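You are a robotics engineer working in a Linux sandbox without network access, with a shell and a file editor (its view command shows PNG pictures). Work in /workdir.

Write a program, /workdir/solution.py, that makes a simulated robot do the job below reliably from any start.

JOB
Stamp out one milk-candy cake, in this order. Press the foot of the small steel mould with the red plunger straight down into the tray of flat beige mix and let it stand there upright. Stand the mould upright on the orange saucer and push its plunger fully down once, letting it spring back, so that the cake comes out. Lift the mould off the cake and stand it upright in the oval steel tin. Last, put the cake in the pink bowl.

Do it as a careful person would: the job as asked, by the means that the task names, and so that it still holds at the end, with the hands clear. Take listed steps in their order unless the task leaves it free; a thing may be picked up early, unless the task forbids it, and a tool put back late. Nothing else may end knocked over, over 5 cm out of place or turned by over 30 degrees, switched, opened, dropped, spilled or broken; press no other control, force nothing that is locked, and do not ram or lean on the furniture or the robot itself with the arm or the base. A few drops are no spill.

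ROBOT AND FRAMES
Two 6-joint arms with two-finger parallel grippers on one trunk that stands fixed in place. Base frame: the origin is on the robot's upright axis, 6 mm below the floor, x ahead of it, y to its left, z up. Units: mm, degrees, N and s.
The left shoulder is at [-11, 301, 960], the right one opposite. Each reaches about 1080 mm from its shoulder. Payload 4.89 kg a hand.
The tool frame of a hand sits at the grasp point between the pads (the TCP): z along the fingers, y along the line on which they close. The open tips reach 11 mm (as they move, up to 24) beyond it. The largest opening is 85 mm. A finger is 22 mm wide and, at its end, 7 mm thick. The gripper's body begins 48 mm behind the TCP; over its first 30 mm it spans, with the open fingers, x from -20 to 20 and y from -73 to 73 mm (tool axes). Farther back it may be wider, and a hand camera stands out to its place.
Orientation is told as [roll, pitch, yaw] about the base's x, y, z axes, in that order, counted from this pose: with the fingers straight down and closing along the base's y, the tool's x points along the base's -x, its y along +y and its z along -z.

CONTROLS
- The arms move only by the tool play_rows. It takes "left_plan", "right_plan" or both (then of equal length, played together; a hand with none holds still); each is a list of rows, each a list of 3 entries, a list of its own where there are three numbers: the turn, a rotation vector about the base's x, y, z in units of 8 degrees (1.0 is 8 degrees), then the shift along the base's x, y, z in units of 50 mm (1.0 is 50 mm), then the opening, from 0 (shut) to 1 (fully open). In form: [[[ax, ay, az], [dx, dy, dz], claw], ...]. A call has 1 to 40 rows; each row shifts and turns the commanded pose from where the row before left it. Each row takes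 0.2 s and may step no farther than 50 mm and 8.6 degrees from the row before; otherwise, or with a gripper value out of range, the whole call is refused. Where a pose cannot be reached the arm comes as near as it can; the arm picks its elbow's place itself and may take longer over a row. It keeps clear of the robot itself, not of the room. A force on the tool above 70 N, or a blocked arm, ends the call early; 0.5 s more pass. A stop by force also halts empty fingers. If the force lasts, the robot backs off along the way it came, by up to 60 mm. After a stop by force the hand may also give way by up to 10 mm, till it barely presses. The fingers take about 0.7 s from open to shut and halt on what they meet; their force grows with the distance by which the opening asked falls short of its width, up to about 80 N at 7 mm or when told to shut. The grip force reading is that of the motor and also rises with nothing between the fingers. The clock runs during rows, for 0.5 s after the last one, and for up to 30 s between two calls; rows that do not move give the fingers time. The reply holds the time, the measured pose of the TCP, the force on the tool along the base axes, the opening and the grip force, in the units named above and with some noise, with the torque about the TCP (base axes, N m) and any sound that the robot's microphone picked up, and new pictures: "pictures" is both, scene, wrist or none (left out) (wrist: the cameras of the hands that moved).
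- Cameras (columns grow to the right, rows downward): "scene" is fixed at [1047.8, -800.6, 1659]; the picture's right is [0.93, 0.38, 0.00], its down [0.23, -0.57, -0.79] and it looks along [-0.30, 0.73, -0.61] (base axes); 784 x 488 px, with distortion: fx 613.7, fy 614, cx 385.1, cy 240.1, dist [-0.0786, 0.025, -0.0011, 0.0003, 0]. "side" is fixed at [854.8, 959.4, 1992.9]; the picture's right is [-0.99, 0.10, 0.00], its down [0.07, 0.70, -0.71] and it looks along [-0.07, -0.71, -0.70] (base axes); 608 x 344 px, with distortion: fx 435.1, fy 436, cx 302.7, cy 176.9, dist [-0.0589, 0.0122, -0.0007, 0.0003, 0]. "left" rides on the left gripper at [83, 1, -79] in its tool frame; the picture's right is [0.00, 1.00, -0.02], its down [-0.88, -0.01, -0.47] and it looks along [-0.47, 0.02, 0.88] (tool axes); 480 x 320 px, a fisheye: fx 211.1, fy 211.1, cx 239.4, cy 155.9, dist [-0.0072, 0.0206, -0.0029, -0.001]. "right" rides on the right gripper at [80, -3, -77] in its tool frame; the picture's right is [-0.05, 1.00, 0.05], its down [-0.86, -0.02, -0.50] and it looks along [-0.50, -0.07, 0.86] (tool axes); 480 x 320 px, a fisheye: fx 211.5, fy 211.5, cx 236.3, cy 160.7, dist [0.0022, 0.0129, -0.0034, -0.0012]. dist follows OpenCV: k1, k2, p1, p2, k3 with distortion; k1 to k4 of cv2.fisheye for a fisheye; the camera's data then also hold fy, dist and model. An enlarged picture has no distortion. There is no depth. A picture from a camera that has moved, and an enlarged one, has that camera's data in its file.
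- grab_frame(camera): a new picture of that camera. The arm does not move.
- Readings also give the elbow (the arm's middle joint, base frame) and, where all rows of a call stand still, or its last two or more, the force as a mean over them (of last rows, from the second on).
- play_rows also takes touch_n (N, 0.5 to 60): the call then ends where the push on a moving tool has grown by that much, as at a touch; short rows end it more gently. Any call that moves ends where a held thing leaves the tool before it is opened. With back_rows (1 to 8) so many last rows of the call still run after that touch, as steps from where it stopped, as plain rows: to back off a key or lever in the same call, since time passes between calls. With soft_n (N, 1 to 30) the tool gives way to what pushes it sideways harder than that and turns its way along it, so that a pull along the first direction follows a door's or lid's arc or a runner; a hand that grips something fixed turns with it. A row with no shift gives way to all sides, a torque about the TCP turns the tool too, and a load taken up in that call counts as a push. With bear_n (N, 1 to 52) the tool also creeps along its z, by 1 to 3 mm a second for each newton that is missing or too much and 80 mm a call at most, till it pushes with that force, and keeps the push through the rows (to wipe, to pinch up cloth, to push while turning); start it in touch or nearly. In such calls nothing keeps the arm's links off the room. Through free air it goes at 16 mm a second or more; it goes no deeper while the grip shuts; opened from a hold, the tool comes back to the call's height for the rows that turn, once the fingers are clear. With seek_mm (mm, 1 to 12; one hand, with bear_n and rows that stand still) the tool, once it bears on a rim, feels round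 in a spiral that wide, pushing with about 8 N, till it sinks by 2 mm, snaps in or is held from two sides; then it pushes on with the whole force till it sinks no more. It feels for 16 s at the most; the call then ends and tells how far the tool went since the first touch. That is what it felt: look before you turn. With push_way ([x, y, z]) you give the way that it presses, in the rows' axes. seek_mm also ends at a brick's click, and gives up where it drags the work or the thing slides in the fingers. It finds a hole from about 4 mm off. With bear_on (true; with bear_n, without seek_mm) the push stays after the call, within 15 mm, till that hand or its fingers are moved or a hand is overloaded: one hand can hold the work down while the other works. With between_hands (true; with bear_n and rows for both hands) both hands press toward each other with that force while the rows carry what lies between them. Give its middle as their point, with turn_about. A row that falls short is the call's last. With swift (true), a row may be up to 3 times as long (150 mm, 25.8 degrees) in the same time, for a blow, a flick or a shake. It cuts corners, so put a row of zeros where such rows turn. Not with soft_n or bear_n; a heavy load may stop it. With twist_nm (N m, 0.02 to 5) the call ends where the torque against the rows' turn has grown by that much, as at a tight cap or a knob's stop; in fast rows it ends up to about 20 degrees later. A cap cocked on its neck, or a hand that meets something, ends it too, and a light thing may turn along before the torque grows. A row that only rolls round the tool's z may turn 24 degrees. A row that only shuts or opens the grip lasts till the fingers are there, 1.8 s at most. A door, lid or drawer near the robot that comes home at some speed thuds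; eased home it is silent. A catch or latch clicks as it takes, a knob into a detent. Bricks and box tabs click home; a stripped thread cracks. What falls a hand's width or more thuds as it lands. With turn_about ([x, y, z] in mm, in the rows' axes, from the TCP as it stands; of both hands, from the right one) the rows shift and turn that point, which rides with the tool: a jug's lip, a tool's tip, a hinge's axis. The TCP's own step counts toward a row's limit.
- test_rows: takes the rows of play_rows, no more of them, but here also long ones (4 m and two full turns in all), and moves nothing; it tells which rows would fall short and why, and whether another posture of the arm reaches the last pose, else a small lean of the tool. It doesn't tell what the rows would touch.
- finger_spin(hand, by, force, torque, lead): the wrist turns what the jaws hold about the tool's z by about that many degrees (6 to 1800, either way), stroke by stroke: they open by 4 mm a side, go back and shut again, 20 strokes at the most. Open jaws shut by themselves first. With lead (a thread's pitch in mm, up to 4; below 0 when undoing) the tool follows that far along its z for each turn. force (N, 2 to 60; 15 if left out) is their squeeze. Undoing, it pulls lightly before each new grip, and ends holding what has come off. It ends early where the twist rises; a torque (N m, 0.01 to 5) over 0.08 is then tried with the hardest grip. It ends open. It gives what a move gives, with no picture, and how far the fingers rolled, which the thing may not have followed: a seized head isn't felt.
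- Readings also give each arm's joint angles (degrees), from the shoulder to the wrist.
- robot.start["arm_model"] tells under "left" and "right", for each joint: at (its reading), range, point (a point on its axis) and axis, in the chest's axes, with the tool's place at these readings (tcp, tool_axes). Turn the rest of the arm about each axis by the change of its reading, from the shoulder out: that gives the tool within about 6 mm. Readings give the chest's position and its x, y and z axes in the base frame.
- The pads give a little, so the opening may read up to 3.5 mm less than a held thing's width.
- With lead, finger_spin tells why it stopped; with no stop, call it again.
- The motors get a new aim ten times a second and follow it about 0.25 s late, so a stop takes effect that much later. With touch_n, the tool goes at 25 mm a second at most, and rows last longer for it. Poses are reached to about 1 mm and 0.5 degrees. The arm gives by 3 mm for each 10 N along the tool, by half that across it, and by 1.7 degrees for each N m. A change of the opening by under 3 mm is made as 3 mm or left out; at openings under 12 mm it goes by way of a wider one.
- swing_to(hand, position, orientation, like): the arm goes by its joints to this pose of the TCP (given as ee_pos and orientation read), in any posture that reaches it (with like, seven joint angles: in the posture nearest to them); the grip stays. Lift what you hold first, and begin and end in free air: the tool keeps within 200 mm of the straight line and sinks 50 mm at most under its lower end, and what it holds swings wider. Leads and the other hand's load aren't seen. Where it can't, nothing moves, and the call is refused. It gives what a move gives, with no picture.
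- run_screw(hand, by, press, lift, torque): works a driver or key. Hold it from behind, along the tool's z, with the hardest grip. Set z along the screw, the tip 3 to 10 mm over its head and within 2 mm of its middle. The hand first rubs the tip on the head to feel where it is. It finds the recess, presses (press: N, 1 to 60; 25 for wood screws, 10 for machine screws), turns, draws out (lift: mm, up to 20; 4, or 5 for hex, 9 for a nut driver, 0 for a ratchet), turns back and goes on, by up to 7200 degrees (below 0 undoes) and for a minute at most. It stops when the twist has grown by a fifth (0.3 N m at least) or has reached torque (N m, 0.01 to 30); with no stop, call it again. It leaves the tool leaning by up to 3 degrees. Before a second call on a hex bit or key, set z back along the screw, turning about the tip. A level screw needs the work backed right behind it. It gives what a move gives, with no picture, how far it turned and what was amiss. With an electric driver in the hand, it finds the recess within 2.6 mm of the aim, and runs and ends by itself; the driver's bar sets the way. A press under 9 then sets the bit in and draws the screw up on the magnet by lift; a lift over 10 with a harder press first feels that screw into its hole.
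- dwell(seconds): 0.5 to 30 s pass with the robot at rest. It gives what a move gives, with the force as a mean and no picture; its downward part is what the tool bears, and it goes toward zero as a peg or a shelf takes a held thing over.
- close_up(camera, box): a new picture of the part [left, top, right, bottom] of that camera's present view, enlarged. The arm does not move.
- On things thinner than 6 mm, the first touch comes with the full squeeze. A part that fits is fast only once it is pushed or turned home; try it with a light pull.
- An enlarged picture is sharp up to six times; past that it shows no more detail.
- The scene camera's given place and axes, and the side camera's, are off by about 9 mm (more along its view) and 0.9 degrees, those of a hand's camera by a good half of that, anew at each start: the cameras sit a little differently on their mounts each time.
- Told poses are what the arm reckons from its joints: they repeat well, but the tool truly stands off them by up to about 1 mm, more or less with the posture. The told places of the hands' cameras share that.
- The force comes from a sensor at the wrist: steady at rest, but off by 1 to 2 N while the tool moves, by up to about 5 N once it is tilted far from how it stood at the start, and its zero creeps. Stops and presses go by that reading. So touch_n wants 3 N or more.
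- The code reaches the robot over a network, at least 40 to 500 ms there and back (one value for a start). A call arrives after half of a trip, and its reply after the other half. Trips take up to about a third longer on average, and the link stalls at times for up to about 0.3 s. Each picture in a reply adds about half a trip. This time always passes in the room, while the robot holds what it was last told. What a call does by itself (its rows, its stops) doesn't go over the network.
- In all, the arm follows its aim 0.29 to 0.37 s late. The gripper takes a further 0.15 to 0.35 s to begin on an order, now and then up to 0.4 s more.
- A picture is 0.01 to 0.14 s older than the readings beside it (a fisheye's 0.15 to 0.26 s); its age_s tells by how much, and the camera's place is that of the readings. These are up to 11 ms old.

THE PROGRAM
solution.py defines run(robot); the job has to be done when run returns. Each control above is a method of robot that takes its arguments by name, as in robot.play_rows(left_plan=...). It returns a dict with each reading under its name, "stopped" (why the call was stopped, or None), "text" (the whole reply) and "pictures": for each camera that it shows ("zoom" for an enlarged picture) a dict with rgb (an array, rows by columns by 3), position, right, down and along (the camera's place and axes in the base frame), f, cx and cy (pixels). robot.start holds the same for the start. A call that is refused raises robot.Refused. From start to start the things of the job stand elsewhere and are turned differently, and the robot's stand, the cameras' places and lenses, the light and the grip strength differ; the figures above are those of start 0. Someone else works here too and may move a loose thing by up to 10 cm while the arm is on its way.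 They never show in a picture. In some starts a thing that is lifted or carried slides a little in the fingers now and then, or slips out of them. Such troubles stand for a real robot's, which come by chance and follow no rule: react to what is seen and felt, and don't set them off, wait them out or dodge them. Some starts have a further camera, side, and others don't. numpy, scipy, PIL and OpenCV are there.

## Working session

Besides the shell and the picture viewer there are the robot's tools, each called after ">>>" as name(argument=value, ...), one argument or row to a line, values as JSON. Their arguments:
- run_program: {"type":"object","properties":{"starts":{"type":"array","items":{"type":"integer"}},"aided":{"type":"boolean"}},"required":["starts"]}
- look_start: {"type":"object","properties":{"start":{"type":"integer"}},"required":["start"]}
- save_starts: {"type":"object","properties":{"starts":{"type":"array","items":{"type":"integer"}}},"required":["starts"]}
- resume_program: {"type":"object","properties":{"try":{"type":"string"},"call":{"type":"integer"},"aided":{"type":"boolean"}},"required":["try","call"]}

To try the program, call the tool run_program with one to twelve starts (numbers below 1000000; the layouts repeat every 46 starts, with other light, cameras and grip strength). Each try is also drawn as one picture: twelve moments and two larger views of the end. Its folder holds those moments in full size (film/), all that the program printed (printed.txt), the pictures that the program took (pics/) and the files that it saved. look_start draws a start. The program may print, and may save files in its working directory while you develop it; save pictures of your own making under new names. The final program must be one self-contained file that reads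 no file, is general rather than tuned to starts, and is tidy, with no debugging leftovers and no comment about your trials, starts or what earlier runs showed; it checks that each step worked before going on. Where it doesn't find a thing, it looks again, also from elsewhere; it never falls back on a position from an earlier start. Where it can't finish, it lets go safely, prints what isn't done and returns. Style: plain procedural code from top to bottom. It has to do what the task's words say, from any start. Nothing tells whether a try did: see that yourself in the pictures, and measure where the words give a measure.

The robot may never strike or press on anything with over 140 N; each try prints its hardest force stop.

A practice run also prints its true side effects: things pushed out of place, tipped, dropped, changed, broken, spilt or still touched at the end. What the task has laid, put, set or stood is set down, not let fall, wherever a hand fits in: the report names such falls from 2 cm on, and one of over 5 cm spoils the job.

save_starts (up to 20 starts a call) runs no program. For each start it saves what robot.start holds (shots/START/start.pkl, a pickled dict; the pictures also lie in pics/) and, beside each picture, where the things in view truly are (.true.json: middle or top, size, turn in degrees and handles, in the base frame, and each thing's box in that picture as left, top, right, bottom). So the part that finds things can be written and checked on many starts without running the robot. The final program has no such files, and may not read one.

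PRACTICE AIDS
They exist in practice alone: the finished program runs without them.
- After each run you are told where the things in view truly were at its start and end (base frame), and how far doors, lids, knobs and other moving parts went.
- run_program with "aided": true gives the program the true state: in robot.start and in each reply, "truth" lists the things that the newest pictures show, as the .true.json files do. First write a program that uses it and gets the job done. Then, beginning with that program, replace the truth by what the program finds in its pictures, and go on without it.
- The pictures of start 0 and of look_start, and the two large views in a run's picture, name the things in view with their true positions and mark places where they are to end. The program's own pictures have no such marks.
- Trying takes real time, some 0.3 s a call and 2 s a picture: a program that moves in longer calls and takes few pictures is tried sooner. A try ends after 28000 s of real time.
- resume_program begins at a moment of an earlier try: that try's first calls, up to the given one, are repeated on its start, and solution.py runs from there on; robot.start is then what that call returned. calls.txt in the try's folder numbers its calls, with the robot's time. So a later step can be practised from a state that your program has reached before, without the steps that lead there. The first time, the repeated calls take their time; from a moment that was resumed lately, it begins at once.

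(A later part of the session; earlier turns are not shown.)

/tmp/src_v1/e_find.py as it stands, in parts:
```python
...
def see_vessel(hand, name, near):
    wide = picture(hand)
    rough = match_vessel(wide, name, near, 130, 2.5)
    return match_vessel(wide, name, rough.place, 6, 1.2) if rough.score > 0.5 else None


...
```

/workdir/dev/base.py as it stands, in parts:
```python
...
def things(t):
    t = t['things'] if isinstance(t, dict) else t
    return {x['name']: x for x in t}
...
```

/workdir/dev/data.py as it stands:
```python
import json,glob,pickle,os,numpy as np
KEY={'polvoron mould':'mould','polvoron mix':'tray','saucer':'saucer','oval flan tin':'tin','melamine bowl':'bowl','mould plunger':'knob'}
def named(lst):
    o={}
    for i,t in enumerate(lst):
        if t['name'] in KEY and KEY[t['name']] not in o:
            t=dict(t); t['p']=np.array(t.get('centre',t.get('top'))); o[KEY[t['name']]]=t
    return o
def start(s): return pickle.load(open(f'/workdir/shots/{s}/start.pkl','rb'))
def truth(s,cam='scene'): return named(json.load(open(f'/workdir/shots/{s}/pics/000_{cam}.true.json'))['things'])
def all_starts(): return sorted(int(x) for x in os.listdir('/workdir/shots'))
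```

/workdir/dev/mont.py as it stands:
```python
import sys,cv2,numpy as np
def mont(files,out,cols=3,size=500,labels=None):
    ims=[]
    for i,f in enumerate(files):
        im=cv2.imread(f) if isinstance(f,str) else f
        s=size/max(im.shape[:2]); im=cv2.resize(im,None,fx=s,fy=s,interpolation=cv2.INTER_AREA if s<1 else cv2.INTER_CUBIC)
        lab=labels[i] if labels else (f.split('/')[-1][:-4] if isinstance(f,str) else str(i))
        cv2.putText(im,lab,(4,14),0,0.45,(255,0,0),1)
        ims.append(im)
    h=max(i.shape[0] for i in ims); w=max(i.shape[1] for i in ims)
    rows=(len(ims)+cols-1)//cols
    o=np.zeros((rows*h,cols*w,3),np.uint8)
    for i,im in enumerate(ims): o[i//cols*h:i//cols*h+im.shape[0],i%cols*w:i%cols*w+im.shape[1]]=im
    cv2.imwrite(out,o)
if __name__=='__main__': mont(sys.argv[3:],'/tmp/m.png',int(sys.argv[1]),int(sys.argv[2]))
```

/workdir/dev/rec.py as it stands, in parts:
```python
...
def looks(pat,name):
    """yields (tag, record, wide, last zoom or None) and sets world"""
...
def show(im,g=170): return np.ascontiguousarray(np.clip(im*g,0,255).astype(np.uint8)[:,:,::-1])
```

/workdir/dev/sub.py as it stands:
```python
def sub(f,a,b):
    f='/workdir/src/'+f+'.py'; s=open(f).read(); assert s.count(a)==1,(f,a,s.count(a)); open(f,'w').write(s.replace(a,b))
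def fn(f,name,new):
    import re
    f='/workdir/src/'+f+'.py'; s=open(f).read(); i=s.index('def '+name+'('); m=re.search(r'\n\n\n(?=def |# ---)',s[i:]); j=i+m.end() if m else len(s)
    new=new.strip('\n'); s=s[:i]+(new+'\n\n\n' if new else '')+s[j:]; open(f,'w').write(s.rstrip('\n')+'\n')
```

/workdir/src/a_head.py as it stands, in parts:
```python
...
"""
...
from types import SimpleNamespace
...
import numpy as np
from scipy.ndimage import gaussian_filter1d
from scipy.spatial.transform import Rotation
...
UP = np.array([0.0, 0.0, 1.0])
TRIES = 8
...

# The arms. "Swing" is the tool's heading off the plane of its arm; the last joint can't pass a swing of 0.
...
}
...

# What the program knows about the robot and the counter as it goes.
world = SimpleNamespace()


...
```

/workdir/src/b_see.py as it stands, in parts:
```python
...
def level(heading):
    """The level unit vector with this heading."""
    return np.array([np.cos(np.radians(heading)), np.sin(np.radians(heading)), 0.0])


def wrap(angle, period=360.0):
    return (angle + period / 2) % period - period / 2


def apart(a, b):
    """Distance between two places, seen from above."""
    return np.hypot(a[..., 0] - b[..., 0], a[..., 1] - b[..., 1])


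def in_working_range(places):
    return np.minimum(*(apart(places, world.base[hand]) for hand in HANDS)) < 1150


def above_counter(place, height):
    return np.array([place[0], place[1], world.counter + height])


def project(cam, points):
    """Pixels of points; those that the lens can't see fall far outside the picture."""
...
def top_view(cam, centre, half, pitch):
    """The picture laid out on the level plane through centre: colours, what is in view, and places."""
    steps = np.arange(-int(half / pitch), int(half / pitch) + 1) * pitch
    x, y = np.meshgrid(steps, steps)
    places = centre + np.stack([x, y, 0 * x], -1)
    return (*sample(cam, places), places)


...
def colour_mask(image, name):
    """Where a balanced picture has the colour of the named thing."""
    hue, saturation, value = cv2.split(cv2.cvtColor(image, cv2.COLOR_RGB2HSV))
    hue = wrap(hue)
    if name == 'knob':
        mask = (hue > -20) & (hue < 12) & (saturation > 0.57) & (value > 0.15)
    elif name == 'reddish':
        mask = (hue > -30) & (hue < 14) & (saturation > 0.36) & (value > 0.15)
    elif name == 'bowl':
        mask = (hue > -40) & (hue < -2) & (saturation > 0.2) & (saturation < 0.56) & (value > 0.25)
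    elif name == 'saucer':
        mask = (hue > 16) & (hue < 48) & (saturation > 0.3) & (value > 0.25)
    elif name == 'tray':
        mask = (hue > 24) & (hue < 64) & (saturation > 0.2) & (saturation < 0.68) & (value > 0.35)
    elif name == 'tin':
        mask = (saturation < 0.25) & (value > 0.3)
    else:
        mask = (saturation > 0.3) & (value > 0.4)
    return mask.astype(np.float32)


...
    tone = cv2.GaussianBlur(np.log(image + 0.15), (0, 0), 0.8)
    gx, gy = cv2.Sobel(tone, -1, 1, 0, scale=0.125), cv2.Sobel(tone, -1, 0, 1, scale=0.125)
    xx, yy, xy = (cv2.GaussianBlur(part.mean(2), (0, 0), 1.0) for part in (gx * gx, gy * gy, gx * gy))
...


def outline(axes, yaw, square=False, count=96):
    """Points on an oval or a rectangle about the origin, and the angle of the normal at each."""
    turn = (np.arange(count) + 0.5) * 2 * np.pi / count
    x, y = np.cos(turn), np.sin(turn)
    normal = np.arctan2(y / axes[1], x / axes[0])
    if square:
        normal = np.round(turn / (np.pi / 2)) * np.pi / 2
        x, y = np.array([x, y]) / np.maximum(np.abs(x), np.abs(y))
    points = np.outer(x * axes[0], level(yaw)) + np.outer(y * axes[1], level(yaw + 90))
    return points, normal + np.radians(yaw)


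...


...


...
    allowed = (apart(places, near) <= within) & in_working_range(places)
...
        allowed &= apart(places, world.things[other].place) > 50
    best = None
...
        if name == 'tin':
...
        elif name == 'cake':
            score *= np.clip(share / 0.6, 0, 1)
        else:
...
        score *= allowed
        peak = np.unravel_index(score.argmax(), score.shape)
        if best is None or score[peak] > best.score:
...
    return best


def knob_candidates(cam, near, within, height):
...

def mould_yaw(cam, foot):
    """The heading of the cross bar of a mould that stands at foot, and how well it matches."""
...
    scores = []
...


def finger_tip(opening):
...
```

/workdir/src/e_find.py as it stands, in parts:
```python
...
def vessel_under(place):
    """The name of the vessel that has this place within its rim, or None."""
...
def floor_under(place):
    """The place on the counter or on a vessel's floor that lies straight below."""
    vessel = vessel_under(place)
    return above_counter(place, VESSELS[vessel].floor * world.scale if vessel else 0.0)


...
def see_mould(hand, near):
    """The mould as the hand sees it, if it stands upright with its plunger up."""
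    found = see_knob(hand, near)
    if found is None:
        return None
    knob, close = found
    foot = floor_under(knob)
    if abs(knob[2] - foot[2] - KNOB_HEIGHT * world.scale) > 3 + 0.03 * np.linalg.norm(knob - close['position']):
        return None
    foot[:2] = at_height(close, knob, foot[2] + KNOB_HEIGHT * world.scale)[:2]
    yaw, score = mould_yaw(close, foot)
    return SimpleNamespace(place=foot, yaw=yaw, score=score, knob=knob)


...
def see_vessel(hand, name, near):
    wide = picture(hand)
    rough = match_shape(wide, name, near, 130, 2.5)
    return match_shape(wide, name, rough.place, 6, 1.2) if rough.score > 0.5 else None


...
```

```bash
cd /workdir && cp -r src /tmp/src_v1 && cat > /tmp/ed.py <<'EOF'
exec(open('/workdir/dev/sub.py').read())
fn('b_see','edge_field','''
def edge_layers(image, seen):
    """For each of EDGE_WAYS directions, how clearly an edge runs across it at each pixel, from 0 to 1."""
    tone = cv2.GaussianBlur(np.log(image + 0.15), (0, 0), 0.8)
    gx, gy = cv2.Sobel(tone, -1, 1, 0, scale=0.125), cv2.Sobel(tone, -1, 0, 1, scale=0.125)
    xx, yy, xy = (cv2.GaussianBlur(part.mean(2), (0, 0), 1.0) for part in (gx * gx, gy * gy, gx * gy))
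    strength = np.hypot(xx - yy, 2 * xy) / (xx + yy + 0.02 ** 2) * cv2.erode(seen.astype(np.float32), np.ones((5, 5)))
    double_angle = np.arctan2(2 * xy, xx - yy)
    return [strength * np.maximum(np.cos(double_angle - 2 * np.pi * way / EDGE_WAYS), 0) ** 6 for way in range(EDGE_WAYS)]
''')
sub('b_see','square=False, count=240','square=False, count=96')
fn('b_see','outline_kernels','''
def mean_around(layers, offsets, reach):
    """For each pixel within reach of the middle, the mean of the layers, each read at its offset from that pixel."""
    width = 2 * reach + 1
    total = np.zeros((width, width), np.float32)
    for layer, offset in zip(layers, np.round(offsets[:, :2]).astype(int)):
        column, row = offset + len(layer) // 2 - reach
        total += layer[row:row + width, column:column + width]
    return total / len(offsets)
''')
fn('b_see','correlate','''
def edge_match(layers, points, normal, reach):
    """How well the edges follow an outline, given in pixels, about each pixel within reach of the middle."""
    return mean_around([layers[way] for way in np.round(normal / np.pi * EDGE_WAYS).astype(int) % EDGE_WAYS], points, reach)
''')
fn('b_see','match_vessel','''
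def match_shape(cam, name, near, within, pitch, sizes=None):
    """The best match of a vessel's or the cake's outline and colour in a balanced picture; scores run from 0 to 1."""
    shape = SHAPES[name]
    floor = floor_under(near) if name == 'cake' else above_counter(near, shape.floor * world.scale)
    axes, reach = np.array(shape.axes) * world.scale / pitch, int(within / pitch)
    half = within + 1.8 * axes[0] * pitch
    image, seen, places = top_view(cam, floor + UP * (shape.rim - shape.floor) * world.scale, half, pitch)
    rim_edges = edge_layers(image, seen)
    bottom_edges = edge_layers(*top_view(cam, above_counter(near, 2.0), half, pitch)[:2]) if name == 'tin' else None
    colour, any_colour = (cv2.GaussianBlur(colour_mask(image, kind) * seen, (0, 0), axes[1] / 15) for kind in (name, 'any'))
    border = len(image) // 2 - reach
    places = places[border:-border, border:-border]
    allowed = (apart(places, near) <= within) & in_working_range(places)
    for other in VESSELS.keys() & world.things.keys() - {name} if name in VESSELS else ():
        allowed &= apart(places, world.things[other].place) > 50
    best = None
    for size, yaw in product(shape.sizes if sizes is None else sizes, range(0, 180, 180 if axes[0] == axes[1] else 4)):
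        score = edge_match(rim_edges, *outline(axes * size, yaw, name == 'tray'), reach)
        ring = outline(axes * size, yaw, name == 'tray', 12)[0]
        inside = np.r_[0.75 * ring, 0.35 * ring[::2]]
        share = mean_around(repeat(colour), inside, reach)
        if name == 'tin':
            bottom = outline(np.array(TIN_BOTTOM_AXES) * world.scale * size / pitch, yaw)
            score = 0.6 * score + 0.4 * edge_match(bottom_edges, *bottom, reach)
            score *= np.clip(share / 0.6, 0, 1) * np.clip(1.1 - 2 * mean_around(repeat(any_colour), inside, reach), 0, 1)
        elif name == 'cake':
            score *= np.clip(share / 0.6, 0, 1)
        else:
            score *= np.clip((share - mean_around(repeat(colour), 1.17 * ring, reach)) / 0.25, 0, 1)
        score *= allowed
        peak = np.unravel_index(score.argmax(), score.shape)
        if best is None or score[peak] > best.score:
            best = SimpleNamespace(place=np.r_[places[peak][:2], floor[2]], yaw=yaw, size=size, score=float(score[peak]))
    return best
''')
fn('b_see','outline_score','')
fn('b_see','mould_yaw','''
def mould_yaw(cam, foot):
    """The heading of the cross bar of a mould that stands at foot, and how well it matches."""
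    pitch, reach = 0.6, 3
    bar_edges, foot_edges = (edge_layers(*top_view(cam, foot + UP * height * world.scale, 40, pitch)[:2])
                             for height in (BAR_HEIGHT, FOOT_HEIGHT))
    arm = np.linspace(14, BAR_AXES[0] - 1, 12)
    sides = [(along, across, 90) for along in np.r_[-arm, arm] for across in (-BAR_AXES[1], BAR_AXES[1])]
    ends = [(along, across, 0) for along in (-BAR_AXES[0], BAR_AXES[0]) for across in np.linspace(-4, 4, 8)]
    along, across, normal = np.transpose(sides + ends)
    scores = []
    for yaw in range(180):
        bar = (np.outer(along, level(yaw)) + np.outer(across, level(yaw + 90))) * world.scale / pitch
        score = (0.6 * edge_match(bar_edges, bar, np.radians(yaw + normal), reach)
                 + 0.4 * edge_match(foot_edges, *outline(np.array(FOOT_AXES) * world.scale / pitch, yaw), reach))
        scores.append(float(score.max()))
    return float(gaussian_filter1d(scores, 2.0, mode='wrap').argmax()), max(scores)
''')
sub('a_head','from itertools import product','from itertools import product, repeat')
sub('a_head','import map_coordinates','import gaussian_filter1d')
sub('a_head','TRIES = 8\n','TRIES = 8\nEDGE_WAYS = 18\n')
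sub('a_head',"""}

# What the program""","""}
SHAPES = dict(VESSELS, cake=SimpleNamespace(axes=CAKE_AXES, rim=CAKE_HEIGHT, floor=0.0, sizes=(0.94, 0.97, 1.0, 1.03, 1.06)))

# What the program""")
s=open('/workdir/src/e_find.py').read().replace('match_vessel','match_shape'); open('/workdir/src/e_find.py','w').write(s)
EOF
python3 /tmp/ed.py && cat > dev/t6.py <<'EOF'
# mould yaw on recorded looks
exec(open('/workdir/dev/rec.py').read())
E=[];bad=[]
for tag,L,wide,zoom in looks(sys.argv[1],'mould'):
    if not L['ok'] or 'mould' not in L['truth']: continue
    T=L['truth']['mould']; m=L['things']['mould']
    t0=time.time(); y,s=mould_yaw(zoom,m.place); e=wrap(y-T['yaw'],180); e0=wrap(m.yaw-T['yaw'],180)
    E.append((e,e0,s,L['pose'].tcp[2]-world.counter))
    if abs(e)>3: print(tag,f"h{E[-1][3]:.0f} new {e:.0f} old {e0:.0f} sc {s:.2f} rel {wrap(T['yaw']-L['pose'].heading,180):.0f} {time.time()-t0:.2f}s")
E=np.array(E); print(len(E),'rms',np.sqrt((E[:,:2]**2).mean(0)),'scores',np.percentile(E[:,2]*100,[0,5,50,100]))
EOF
python3 dev/t6.py '011_*,009_*'
```

```text
132 rms [1.1 8.9] scores [35.7 41.1 56.3 78.2]
```

```bash
cd /workdir && cat > dev/t7.py <<'EOF'
# vessels on recorded looks
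exec(open('/workdir/dev/rec.py').read())
for tag,L,wide,zoom in looks(sys.argv[1],sys.argv[2]):
    n=L['name']; h=L['pose'].tcp[2]-world.counter
    if h<160 or n not in L['truth']: continue
    T=L['truth'][n]; t0=time.time()
    r=match_shape(wide,n,L['near'],130,2.5); f=match_shape(wide,n,r.place,6,1.2); dt=time.time()-t0
    # best rival: true vessel forbidden
    other=[o for o in VESSELS if o!=n][0]; keep=world.things.get(other); world.things[other]=SimpleNamespace(place=T['p'],yaw=0)
    g=match_shape(wide,n,L['near'],130,2.5)
    print(tag,n,'H' if L['holder'] else ' ',f"h{h:.0f} rough {r.score:.2f} fine {f.score:.2f} rival {g.score:.2f} sz {f.size:.2f} err {(f.place-T['p'])[:2]} yaw {wrap(f.yaw-T['yaw'],180) if n in('tin','tray') else 0:.0f} {dt:.2f}s", np.round(np.array(T['size'][:2])/world.scale/2,1))
EOF
python3 dev/t7.py '011_*,009_*' tin,tray | sort -k2,2 -s; python3 dev/t7.py '011_*,009_*' saucer,bowl | sort -k2,2 -s
```

```text
009_0:19 tin   h354 rough 0.77 fine 0.75 rival 0.22 sz 0.98 err [2.9 3.1] yaw -1 0.23s [71.4 46.6]
009_0:104 tin H h170 rough 0.61 fine 0.62 rival 0.27 sz 0.98 err [-0.8 -0.7] yaw -1 0.23s [71.4 46.6]
009_23:19 tin   h472 rough 0.57 fine 0.53 rival 0.21 sz 0.98 err [-1.4  1. ] yaw 7 0.21s [71.3 47.2]
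009_24:19 tin   h468 rough 0.55 fine 0.51 rival 0.24 sz 0.98 err [3.9 3.8] yaw -3 0.22s [71.8 46.9]
009_24:93 tin H h170 rough 0.66 fine 0.66 rival 0.21 sz 0.98 err [1.4 1.4] yaw -3 0.22s [71.8 46.9]
011_1:18 tin   h459 rough 0.72 fine 0.67 rival 0.18 sz 0.98 err [3.3 1.2] yaw -3 0.22s [72.4 47.3]
011_17:18 tin   h363 rough 0.84 fine 0.79 rival 0.18 sz 0.98 err [ 5.3 -0.3] yaw -2 0.23s [72.  47.3]
011_17:128 tin H h170 rough 0.62 fine 0.62 rival 0.21 sz 0.98 err [ 1.5 -0.3] yaw 2 0.23s [72.  47.3]
011_2:20 tin   h336 rough 0.73 fine 0.72 rival 0.20 sz 0.98 err [-1.5 -2.1] yaw -4 0.23s [71.3 46.9]
011_2:111 tin H h170 rough 0.72 fine 0.73 rival 0.25 sz 0.98 err [ 0.9 -0.9] yaw 0 0.24s [71.3 46.9]
011_23:19 tin   h471 rough 0.59 fine 0.55 rival 0.22 sz 1.02 err [-1.4  1. ] yaw 7 0.23s [71.4 47.2]
011_23:104 tin H h171 rough 0.69 fine 0.67 rival 0.22 sz 1.02 err [-0.1  0.9] yaw -1 0.23s [71.4 47.2]
011_25:18 tin   h353 rough 0.78 fine 0.73 rival 0.33 sz 0.98 err [1.1 1.6] yaw 1 0.23s [71.4 47.1]
011_25:115 tin H h170 rough 0.32 fine 0.25 rival 0.28 sz 0.98 err [  1.3 -13.3] yaw -15 0.23s [71.4 47.1]
011_25:117 tin H h353 rough 0.21 fine 0.19 rival 0.21 sz 0.98 err [ 19.9 -42.1] yaw -27 0.24s [71.4 47.1]
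011_25:122 tin H h354 rough 0.21 fine 0.17 rival 0.21 sz 0.98 err [85.1 71.6] yaw 81 0.24s [71.4 47.1]
011_25:125 tin H h354 rough 0.26 fine 0.22 rival 0.20 sz 0.98 err [ 22.5 -13.9] yaw -47 0.24s [71.4 47.1]
011_25:131 tin H h353 rough 0.27 fine 0.23 rival 0.21 sz 0.98 err [ 5.1 -5.4] yaw -7 0.25s [71.4 47.1]
011_25:138 tin H h353 rough 0.24 fine 0.19 rival 0.22 sz 0.98 err [ 9.7 -0.9] yaw -15 0.24s [71.4 47.1]
011_25:143 tin H h353 rough 0.24 fine 0.21 rival 0.23 sz 0.98 err [ 18.6 -43.3] yaw -27 0.24s [71.4 47.1]
011_25:149 tin H h353 rough 0.24 fine 0.20 rival 0.21 sz 0.98 err [ 8.5 -0.9] yaw -11 0.24s [71.4 47.1]
011_25:154 tin H h353 rough 0.23 fine 0.20 rival 0.23 sz 0.98 err [ 14.9 -44.5] yaw -27 0.24s [71.4 47.1]
011_25:159 tin H h353 rough 0.26 fine 0.23 rival 0.26 sz 1.02 err [-274.4  561.7] yaw 29 0.24s [71.4 47.1]
011_25:163 tin H h354 rough 0.26 fine 0.20 rival 0.26 sz 1.02 err [-453.1  518. ] yaw 85 0.24s [71.4 47.1]
011_25:170 tin H h353 rough 0.23 fine 0.20 rival 0.22 sz 1.02 err [ 28.2 -27.3] yaw -23 0.25s [71.4 47.1]
011_25:176 tin H h354 rough 0.23 fine 0.20 rival 0.22 sz 0.98 err [ 18.3 -43.8] yaw -27 0.24s [71.4 47.1]
011_3:20 tin   h352 rough 0.76 fine 0.73 rival 0.23 sz 0.98 err [1.4 2.1] yaw -2 0.24s [71.3 46.9]
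011_4:23 tin   h363 rough 0.81 fine 0.77 rival 0.21 sz 0.98 err [-3.7  2.6] yaw 1 0.24s [71.9 47.4]
011_5:25 tin   h363 rough 0.59 fine 0.54 rival 0.29 sz 0.98 err [2.2 2.5] yaw 1 0.23s [71.1 46.9]
011_6:18 tin   h362 rough 0.75 fine 0.70 rival 0.20 sz 0.98 err [0.6 3.4] yaw 0 0.24s [71.5 47. ]
011_7:19 tin   h437 rough 0.66 fine 0.64 rival 0.30 sz 0.98 err [3.3 1.2] yaw 0 0.25s [72.  46.9]
009_0:23 tray   h354 rough 0.73 fine 0.68 rival 0.42 sz 1.00 err [-5.2  6.5] yaw 0 0.09s [88.8 73.4]
009_0:45 tray H h169 rough 0.66 fine 0.64 rival 0.42 sz 1.00 err [-0.4  2.8] yaw 0 0.09s [88.8 73.4]
009_24:23 tray   h469 rough 0.72 fine 0.65 rival 0.38 sz 1.00 err [-1.5  4.5] yaw 0 0.08s [89.9 74.1]
009_24:38 tray H h169 rough 0.66 fine 0.61 rival 0.38 sz 1.00 err [  5.9 -10.4] yaw -88 0.08s [89.9 74.1]
011_17:22 tray   h363 rough 0.77 fine 0.68 rival 0.48 sz 1.00 err [5.3 3.2] yaw -2 0.08s [89.6 74. ]
011_17:37 tray H h170 rough 0.64 fine 0.58 rival 0.38 sz 1.00 err [0.5 0.7] yaw -2 0.09s [89.6 74. ]
011_2:24 tray   h336 rough 0.70 fine 0.64 rival 0.36 sz 1.00 err [-2.2 -0.1] yaw -2 0.09s [89.3 73.2]
011_2:45 tray H h170 rough 0.60 fine 0.59 rival 0.39 sz 1.00 err [-13.3   1.1] yaw -2 0.10s [89.3 73.2]
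011_2:47 tray H h170 rough 0.59 fine 0.58 rival 0.41 sz 1.00 err [-13.5  -0.2] yaw -2 0.10s [89.3 73.2]
011_23:41 tray H h170 rough 0.68 fine 0.66 rival 0.31 sz 1.00 err [-0.5 -0.3] yaw -2 0.08s [89.4 73.6]
011_23:43 tray H h170 rough 0.67 fine 0.65 rival 0.35 sz 1.00 err [-0.5 -0.3] yaw -2 0.08s [89.4 73.6]
011_25:22 tray   h354 rough 0.67 fine 0.62 rival 0.39 sz 1.00 err [-5.4  2.3] yaw 1 0.09s [89.2 73.4]
011_25:45 tray H h170 rough 0.51 fine 0.47 rival 0.47 sz 1.00 err [-12.6   7.5] yaw -3 0.09s [89.2 73.4]
011_25:47 tray H h170 rough 0.53 fine 0.49 rival 0.46 sz 1.00 err [-11.4   7.4] yaw -3 0.09s [89.2 73.4]
011_25:49 tray H h169 rough 0.51 fine 0.48 rival 0.46 sz 1.00 err [-11.4   5. ] yaw 1 0.09s [89.2 73.4]
011_3:24 tray   h353 rough 0.79 fine 0.76 rival 0.44 sz 1.00 err [-7.8  2.3] yaw -1 0.09s [88.8 73.3]
011_3:43 tray H h170 rough 0.63 fine 0.62 rival 0.43 sz 1.00 err [ -2.9 -17.8] yaw -89 0.09s [88.8 73.3]
011_3:45 tray H h170 rough 0.64 fine 0.64 rival 0.45 sz 1.00 err [ -1.8 -16.9] yaw -89 0.09s [88.8 73.3]
011_3:47 tray H h171 rough 0.62 fine 0.58 rival 0.45 sz 1.00 err [ -1.8 -24.4] yaw -89 0.09s [88.8 73.3]
011_4:28 tray   h363 rough 0.77 fine 0.74 rival 0.45 sz 1.00 err [-6.2 -0.2] yaw 0 0.09s [89.8 73.8]
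011_4:47 tray H h170 rough 0.63 fine 0.61 rival 0.40 sz 1.00 err [-13.4   1. ] yaw 0 0.09s [89.8 73.8]
011_4:49 tray H h169 rough 0.63 fine 0.61 rival 0.42 sz 1.00 err [-4.9 -0.2] yaw 0 0.09s [89.8 73.8]
011_5:23 tray   h362 rough 0.82 fine 0.73 rival 0.49 sz 1.00 err [-0.2  0.8] yaw 1 0.09s [88.9 73.1]
011_6:22 tray   h363 rough 0.74 fine 0.69 rival 0.43 sz 1.00 err [-0.8  4.1] yaw 2 0.09s [89.  73.5]
011_6:38 tray H h170 rough 0.63 fine 0.61 rival 0.34 sz 1.00 err [0.4 4.1] yaw -2 0.09s [89.  73.5]
011_7:23 tray   h438 rough 0.71 fine 0.61 rival 0.35 sz 1.00 err [-0.9  1.5] yaw 1 0.09s [89.4 73.6]
009_0:21 bowl   h355 rough 0.71 fine 0.66 rival 0.13 sz 0.98 err [2.8 4.5] yaw 0 0.03s [68.9 67.5]
009_0:138 bowl H h170 rough 0.58 fine 0.56 rival 0.14 sz 1.00 err [1.5 2.1] yaw 0 0.03s [68.9 67.5]
009_0:140 bowl H h171 rough 0.59 fine 0.60 rival 0.14 sz 1.00 err [-0.9  3.2] yaw 0 0.03s [68.9 67.5]
009_23:21 bowl   h472 rough 0.80 fine 0.76 rival 0.06 sz 0.98 err [-0.2  1. ] yaw 0 0.02s [69.1 67.4]
009_24:21 bowl   h469 rough 0.63 fine 0.51 rival 0.12 sz 1.00 err [-1.5  5.6] yaw 0 0.02s [69.6 67.9]
009_24:124 bowl H h169 rough 0.62 fine 0.66 rival 0.09 sz 0.98 err [2.1 3. ] yaw 0 0.02s [69.6 67.9]
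009_24:126 bowl H h170 rough 0.64 fine 0.65 rival 0.09 sz 1.00 err [0.9 3. ] yaw 0 0.02s [69.6 67.9]
011_1:20 bowl   h459 rough 0.62 fine 0.50 rival 0.12 sz 0.98 err [0.5 3. ] yaw 0 0.02s [70.1 68.4]
011_17:20 bowl   h364 rough 0.63 fine 0.57 rival 0.13 sz 1.00 err [4.  5.1] yaw 0 0.03s [69.5 68. ]
011_17:160 bowl H h170 rough 0.64 fine 0.68 rival 0.20 sz 0.98 err [0.2 1.4] yaw 0 0.03s [69.5 68. ]
011_17:162 bowl H h170 rough 0.64 fine 0.66 rival 0.19 sz 0.98 err [0.2 1.4] yaw 0 0.03s [69.5 68. ]
011_2:22 bowl   h336 rough 0.74 fine 0.67 rival 0.11 sz 1.00 err [-0.5 -0.7] yaw 0 0.03s [69.3 67.4]
011_2:145 bowl H h169 rough 0.66 fine 0.67 rival 0.15 sz 0.98 err [-0.4 -0.8] yaw 0 0.03s [69.3 67.4]
011_23:21 bowl   h471 rough 0.79 fine 0.77 rival 0.07 sz 0.98 err [-0.2 -0.2] yaw 0 0.02s [69.1 67.4]
011_23:134 bowl H h170 rough 0.74 fine 0.76 rival 0.11 sz 0.98 err [-0.2  1. ] yaw 0 0.02s [69.1 67.4]
011_25:20 bowl   h354 rough 0.74 fine 0.66 rival 0.13 sz 0.98 err [-0.2  4.3] yaw 0 0.03s [69.4 67.4]
011_3:22 bowl   h354 rough 0.69 fine 0.62 rival 0.12 sz 0.98 err [0.1 4.2] yaw 0 0.03s [69.3 67.3]
011_4:26 bowl   h363 rough 0.76 fine 0.70 rival 0.16 sz 0.98 err [-2.2  1.4] yaw 0 0.03s [69.9 67.9]
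011_5:19 bowl   h363 rough 0.76 fine 0.73 rival 0.11 sz 0.98 err [1.3 4.4] yaw 0 0.03s [69.1 67.2]
011_6:20 bowl   h361 rough 0.67 fine 0.60 rival 0.13 sz 0.98 err [2.  5.4] yaw 0 0.03s [69.  67.5]
011_7:21 bowl   h438 rough 0.62 fine 0.53 rival 0.11 sz 0.98 err [2.1 3.4] yaw 0 0.02s [69.2 67.6]
009_0:27 saucer   h354 rough 0.82 fine 0.70 rival 0.08 sz 0.92 err [-2.2 -2.2] yaw 0 0.04s [70.9 70.9]
009_0:71 saucer H h170 rough 0.64 fine 0.60 rival 0.12 sz 0.92 err [-1.  -2.2] yaw 0 0.05s [70.9 70.9]
009_24:25 saucer   h468 rough 0.81 fine 0.68 rival 0.12 sz 1.02 err [-0.5  4.4] yaw 0 0.04s [78.6 78.6]
009_24:60 saucer H h170 rough 0.69 fine 0.66 rival 0.15 sz 1.02 err [-1.8  0.6] yaw 0 0.04s [78.6 78.6]
011_1:28 saucer   h459 rough 0.82 fine 0.71 rival 0.04 sz 0.92 err [-1.4  3.5] yaw 0 0.04s [70.7 70.7]
011_17:24 saucer   h363 rough 0.84 fine 0.75 rival 0.11 sz 1.02 err [1.8 3. ] yaw 0 0.04s [78. 78.]
011_17:65 saucer H h170 rough 0.64 fine 0.60 rival 0.17 sz 1.00 err [-3.2  0.4] yaw 0 0.04s [78. 78.]
011_17:67 saucer H h170 rough 0.66 fine 0.62 rival 0.17 sz 1.00 err [-4.4  0.5] yaw 0 0.04s [78. 78.]
011_2:29 saucer   h336 rough 0.84 fine 0.76 rival 0.10 sz 0.90 err [ 0.3 -0.2] yaw 0 0.04s [68.3 68.3]
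011_2:75 saucer H h170 rough 0.66 fine 0.65 rival 0.14 sz 0.90 err [ 0.3 -0.2] yaw 0 0.04s [68.3 68.3]
011_23:27 saucer   h471 rough 0.82 fine 0.71 rival 0.13 sz 0.94 err [-0.6  1.5] yaw 0 0.03s [73.1 73.1]
011_23:68 saucer H h170 rough 0.81 fine 0.77 rival 0.17 sz 0.96 err [-1.8  0.2] yaw 0 0.03s [73.1 73.1]
011_25:28 saucer   h354 rough 0.85 fine 0.78 rival 0.16 sz 0.98 err [-2.9  3.4] yaw 0 0.04s [74.9 74.9]
011_25:78 saucer H h170 rough 0.64 fine 0.60 rival 0.18 sz 0.98 err [-2.9  0.9] yaw 0 0.04s [74.9 74.9]
011_3:29 saucer   h353 rough 0.88 fine 0.80 rival 0.10 sz 0.96 err [-4.6  0.6] yaw 0 0.04s [74.8 74.8]
011_4:32 saucer   h363 rough 0.87 fine 0.80 rival 0.16 sz 0.96 err [-0.3  3.6] yaw 0 0.04s [73.3 73.3]
011_4:77 saucer H h170 rough 0.67 fine 0.64 rival 0.13 sz 0.96 err [-1.8  1.1] yaw 0 0.04s [73.3 73.3]
011_5:21 saucer   h362 rough 0.83 fine 0.76 rival 0.16 sz 0.98 err [-0.9  1.9] yaw 0 0.04s [75.5 75.5]
011_6:24 saucer   h361 rough 0.84 fine 0.74 rival 0.11 sz 1.02 err [-3.4  5.9] yaw 0 0.04s [77.5 77.5]
011_6:67 saucer H h170 rough 0.65 fine 0.62 rival 0.16 sz 1.04 err [1.5 4.7] yaw 0 0.04s [77.5 77.5]
011_7:25 saucer   h437 rough 0.83 fine 0.72 rival 0.15 sz 1.02 err [-0.6  4.1] yaw 0 0.04s [78. 78.]
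```

```bash
cd /workdir && cat > dev/t8.py <<'EOF'
# cake on recorded looks
exec(open('/workdir/dev/rec.py').read())
for tag,L,wide,zoom in looks(sys.argv[1],'cake'):
    h=L['pose'].tcp[2]-world.counter; t0=time.time()
    r=match_shape(wide,'cake',L['near'],130,1.2,(1.0,)); f=match_shape(zoom,'cake',r.place,4,0.6) if zoom is not None else r; dt=time.time()-t0
    print(tag,f"h{h:.0f} {vessel_under(r.place)} rough {r.score:.2f} fine {f.score:.2f} sz {f.size:.2f} d {(f.place-L['near'])[:2]} yaw {wrap(f.yaw-L['things']['cake'].yaw,180):.0f} {dt:.2f}s")
S=[]
for tag,L,wide,zoom in looks(sys.argv[1],'mould,tin,tray,bowl,saucer'):
    if 'cake' in L['things']: continue
    r=match_shape(wide,'cake',L['near'],130,1.2,(1.0,)); S.append((round(r.score,2),tag,L['name'],vessel_under(r.place)))
print(len(S),sorted(S)[::-1][:12])
EOF
python3 dev/t8.py '011_*,009_*'
```

```text
009_0:117 h169 saucer rough 0.84 fine 0.88 sz 0.97 d [-1.2  2.4] yaw 4 0.16s
009_0:120 h60 saucer rough 0.86 fine 0.84 sz 1.00 d [0.6 1.8] yaw 4 0.16s
009_0:150 h170 bowl rough 0.86 fine 0.89 sz 0.97 d [-6.6 -1.2] yaw -12 0.16s
009_24:105 h170 saucer rough 0.90 fine 0.91 sz 0.97 d [-0.6  0. ] yaw -3 0.16s
009_24:108 h62 saucer rough 0.77 fine 0.78 sz 1.00 d [0. 0.] yaw -3 0.16s
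009_24:134 h170 bowl rough 0.83 fine 0.91 sz 0.94 d [5.4 1.2] yaw 73 0.16s
011_17:142 h170 saucer rough 0.28 fine 0.17 sz 1.06 d [-29.4 -15.6] yaw -3 0.17s
011_17:145 h61 saucer rough 0.85 fine 0.90 sz 1.00 d [2.4 0.6] yaw 1 0.16s
011_17:170 h170 bowl rough 0.26 fine 0.17 sz 1.06 d [-49.2   0. ] yaw -55 0.16s
011_2:127 h170 saucer rough 0.26 fine 0.27 sz 1.00 d [24.  20.4] yaw 5 0.16s
011_2:130 h61 saucer rough 0.87 fine 0.89 sz 1.00 d [-0.6 -0.6] yaw -3 0.16s
011_2:154 h170 bowl rough 0.35 fine 0.90 sz 0.94 d [ 7.8 -7.8] yaw 9 0.17s
011_23:116 h170 saucer rough 0.45 fine 0.91 sz 0.97 d [-0.6  0. ] yaw -1 0.17s
011_23:119 h62 saucer rough 0.74 fine 0.89 sz 0.97 d [-0.6 -0.6] yaw -1 0.16s
011_23:142 h170 bowl rough 0.88 fine 0.91 sz 0.97 d [ 0.6 -4.2] yaw 31 0.16s
201 [(0.79, '011_4:36', 'mould', None), (0.78, '011_7:49', 'mould', None), (0.78, '011_6:55', 'mould', 'tray'), (0.77, '011_7:43', 'mould', None), (0.77, '011_3:60', 'mould', 'tray'), (0.76, '011_3:72', 'mould', 'tray'), (0.76, '011_3:66', 'mould', 'tray'), (0.75, '011_5:33', 'mould', None), (0.75, '011_4:86', 'mould', None), (0.75, '011_2:57', 'mould', 'tray'), (0.74, '011_7:36', 'mould', None), (0.74, '011_7:30', 'mould', None)]
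```

```bash
cd /workdir && cat > /tmp/t.py <<'EOF'
exec(open('/workdir/dev/rec.py').read())
ims=[];lab=[]
for tag,L,wide,zoom in looks('011_*,009_*','cake'):
    h=L['pose'].tcp[2]-world.counter
    f=match_shape(zoom,'cake',L['near'],20,0.8)
    o=tag
    for c in (wide,zoom):
        im,seen,pl=top_view(c,f.place+UP*CAKE_HEIGHT*world.scale,50,0.5)
        hsv=cv2.cvtColor(im,cv2.COLOR_RGB2HSV); d=apart(pl,f.place)
        o+=f' in {np.median(hsv[d<13],0)*(1,100,100)} out {np.median(hsv[(d>28)&(d<34)],0)*(1,100,100)} |'
        if h>100: ims.append(show(im)); lab.append(tag)
    print(o,wide['white'])
mont(ims,'/tmp/m.png',6,200,lab)
EOF
python3 /tmp/t.py
```

```text
009_0:117 in [ 38.   45.8 102.1] out [ 21.6  63.5 100.9] | in [34.8 52.2 85.3] out [23.6 68.  89.9] | [182.  195.8 187.3]
009_0:120 in [33.9 52.9 72.4] out [20.8 65.4 77.8] | in [33.2 56.5 59.7] out [23.5 70.8 69.8] | [179.7 193.7 185.7]
009_0:150 in [29.  55.9 89. ] out [341.9  47.6  61.7] | in [29.5 60.5 69. ] out [350.5  50.7  55. ] | [172.4 184.7 175.8]
009_24:105 in [ 51.7  35.2 138.7] out [ 29.6  62.5 119.2] | in [ 35.1  47.5 120.7] out [ 19.6  64.1 106.1] | [144.6 152.2 152.2]
009_24:108 in [ 46.5  46.5 112.8] out [ 27.9  62.2 108.9] | in [33.8 51.2 92.3] out [19.4 64.  92.9] | [153.2 159.9 159.6]
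009_24:134 in [ 45.8  42.5 120. ] out [347.9  42.5  90.2] | in [ 32.6  50.6 116.1] out [348.8  48.5  85.4] | [151.8 160.2 162.2]
011_17:142 in [ 55.7  21.2 103. ] out [34.7 65.1 91.2] | in [37.6 40.7 94.7] out [32.4 77.2 84.9] | [247.3 248.4 241.7]
011_17:145 in [35.  35.1 75.7] out [34.  63.5 94.7] | in [35.  45.  56.7] out [32.2 76.1 80.5] | [255.9 257.  246.4]
011_17:170 in [ 64.6  16.  100. ] out [349.5  38.7  88.6] | in [35.4 41.4 92.8] out [356.9  45.4  75.4] | [257.9 254.8 246.5]
011_2:127 in [ 38.5  27.4 121.6] out [ 32.6  66.  102.8] | in [ 30.6  40.6 115.4] out [ 28.8  76.8 106.1] | [155.3 152.7 145.1]
011_2:130 in [30.9 39.  83.3] out [ 32.   65.  100.5] | in [28.  47.  67.7] out [28.8 76.7 95.2] | [169.5 166.5 158. ]
011_2:154 in [ 36.3  28.  127.4] out [346.   38.6 101.2] | in [ 28.   41.7 114.5] out [346.6  47.6  92.7] | [158.8 154.6 146.8]
011_23:116 in [ 34.   29.5 129.1] out [ 30.  66. 106.] | in [ 25.1  30.2 136.4] out [ 27.6  61.7 119.7] | [178.4 172.6 169.1]
011_23:119 in [ 33.3  29.8 129.7] out [ 30.1  66.6 106. ] | in [ 24.4  30.7 141.8] out [ 27.   62.9 121.5] | [178.2 172.3 168.5]
011_23:142 in [ 30.3  31.5 127.3] out [343.3  41.9  90.4] | in [ 21.9  32.8 131.7] out [342.7  43.5  98. ] | [170.7 163.7 159.6]
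```

View /tmp/m.png

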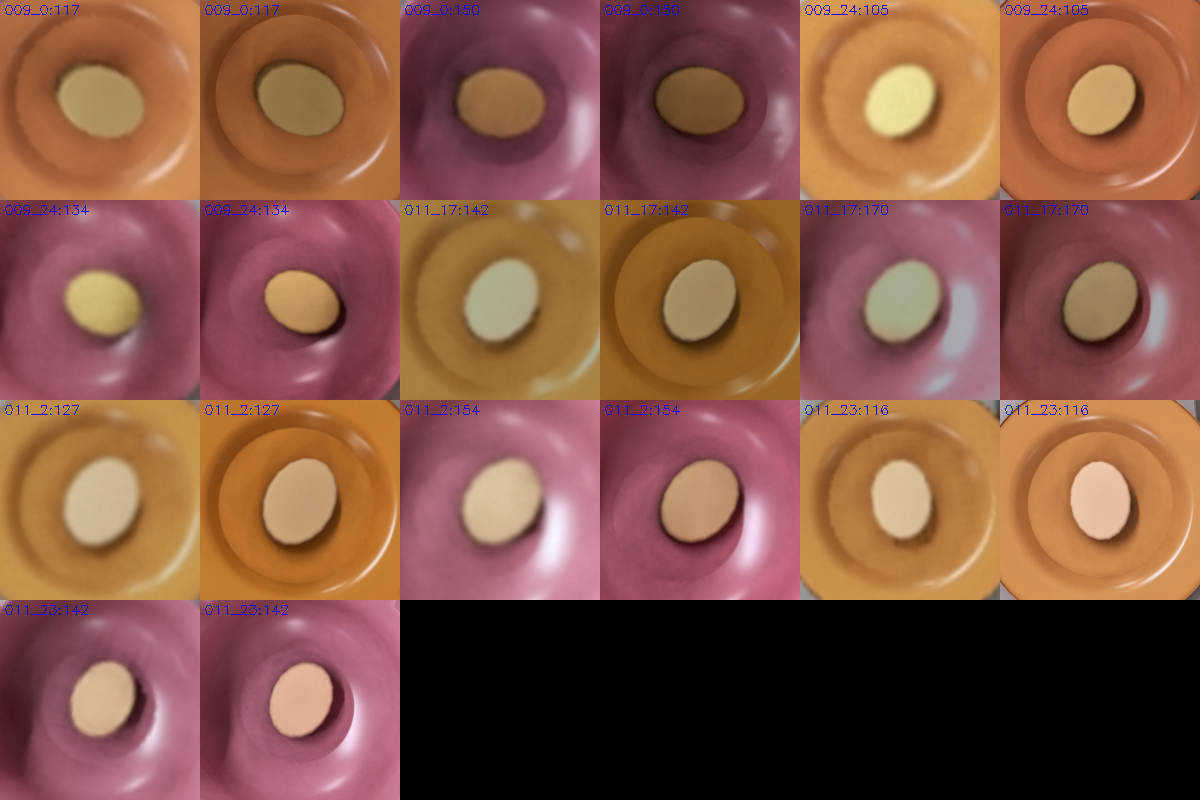

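```bash
cd /workdir && python3 - <<'EOF'
exec(open('/workdir/dev/sub.py').read())
sub('b_see',"""    elif name == 'tin':
        mask = (saturation""","""    elif name == 'cake':
        mask = (hue > 12) & (hue < 90) & (saturation > 0.08) & (saturation < 0.75) & (value > 0.3) | (image.min(2) > 0.85)
    elif name == 'tin':
        mask = (saturation""")
EOF
python3 dev/t8.py '011_*,009_*'
```

```text
009_0:117 h169 saucer rough 0.84 fine 0.88 sz 0.97 d [-1.2  2.4] yaw 4 0.19s
009_0:120 h60 saucer rough 0.86 fine 0.84 sz 1.00 d [0.6 1.8] yaw 4 0.17s
009_0:150 h170 bowl rough 0.86 fine 0.89 sz 0.97 d [-6.6 -1.2] yaw -12 0.17s
009_24:105 h170 saucer rough 0.90 fine 0.91 sz 0.97 d [-0.6  0. ] yaw -3 0.18s
009_24:108 h62 saucer rough 0.77 fine 0.78 sz 1.00 d [0. 0.] yaw -3 0.17s
009_24:134 h170 bowl rough 0.83 fine 0.91 sz 0.94 d [5.4 1.2] yaw 73 0.17s
011_17:142 h170 saucer rough 0.90 fine 0.93 sz 1.00 d [0.6 2.4] yaw 1 0.18s
011_17:145 h61 saucer rough 0.85 fine 0.90 sz 1.00 d [2.4 0.6] yaw 1 0.18s
011_17:170 h170 bowl rough 0.87 fine 0.91 sz 0.94 d [ 3.6 -1.2] yaw 1 0.18s
011_2:127 h170 saucer rough 0.91 fine 0.92 sz 0.97 d [-2.4  0. ] yaw -3 0.18s
011_2:130 h61 saucer rough 0.87 fine 0.89 sz 1.00 d [-0.6 -0.6] yaw -3 0.18s
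011_2:154 h170 bowl rough 0.81 fine 0.90 sz 0.94 d [ 7.8 -7.8] yaw 9 0.18s
011_23:116 h170 saucer rough 0.90 fine 0.91 sz 0.97 d [-0.6  0. ] yaw -1 0.18s
011_23:119 h62 saucer rough 0.91 fine 0.89 sz 0.97 d [-0.6 -0.6] yaw -1 0.18s
011_23:142 h170 bowl rough 0.88 fine 0.91 sz 0.97 d [ 0.6 -4.2] yaw 31 0.18s
201 [(0.55, '011_23:60', 'mould', 'tray'), (0.51, '011_23:77', 'mould', 'saucer'), (0.51, '011_23:57', 'mould', 'tray'), (0.49, '011_23:89', 'mould', 'saucer'), (0.48, '011_4:79', 'saucer', 'saucer'), (0.48, '011_23:80', 'mould', 'saucer'), (0.46, '011_17:39', 'tray', None), (0.46, '009_0:82', 'mould', 'saucer'), (0.45, '011_6:69', 'saucer', 'saucer'), (0.45, '011_23:45', 'tray', None), (0.45, '011_23:33', 'mould', None), (0.44, '011_4:51', 'tray', 'tray')]
```

```bash
cd /workdir && cat > /tmp/t.py <<'EOF'
exec(open('/workdir/dev/rec.py').read())
ims=[];lab=[]
for tag,L,wide,zoom in looks('011_start25,011_start17,009_start24','saucer,bowl'):
    h=L['pose'].tcp[2]-world.counter
    if not L['holder'] or h<160: continue
    if any(l.split(':')[0]==tag.split(':')[0] and l.endswith(L['name']) for l in lab): continue
    im=show(wide['rgb']); im=cv2.resize(im,None,fx=1.25,fy=1.25)
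    for a,col in ((0,(0,255,0)),(50,(255,0,0)),(-90,(0,255,255)),(90,(0,255,255))):
        c=above_counter(L['pose'].tcp+190*level(L['pose'].heading+a),30)
        cv2.polylines(im,[(project(wide,c+outline((75,75),0)[0])*1.25).astype(np.int32)],True,col,1)
    ims.append(im); lab.append(tag+L['name'])
mont(ims[:4],'/tmp/m.png',2,600,lab)
EOF
python3 /tmp/t.py
```

```text
(no output)
```

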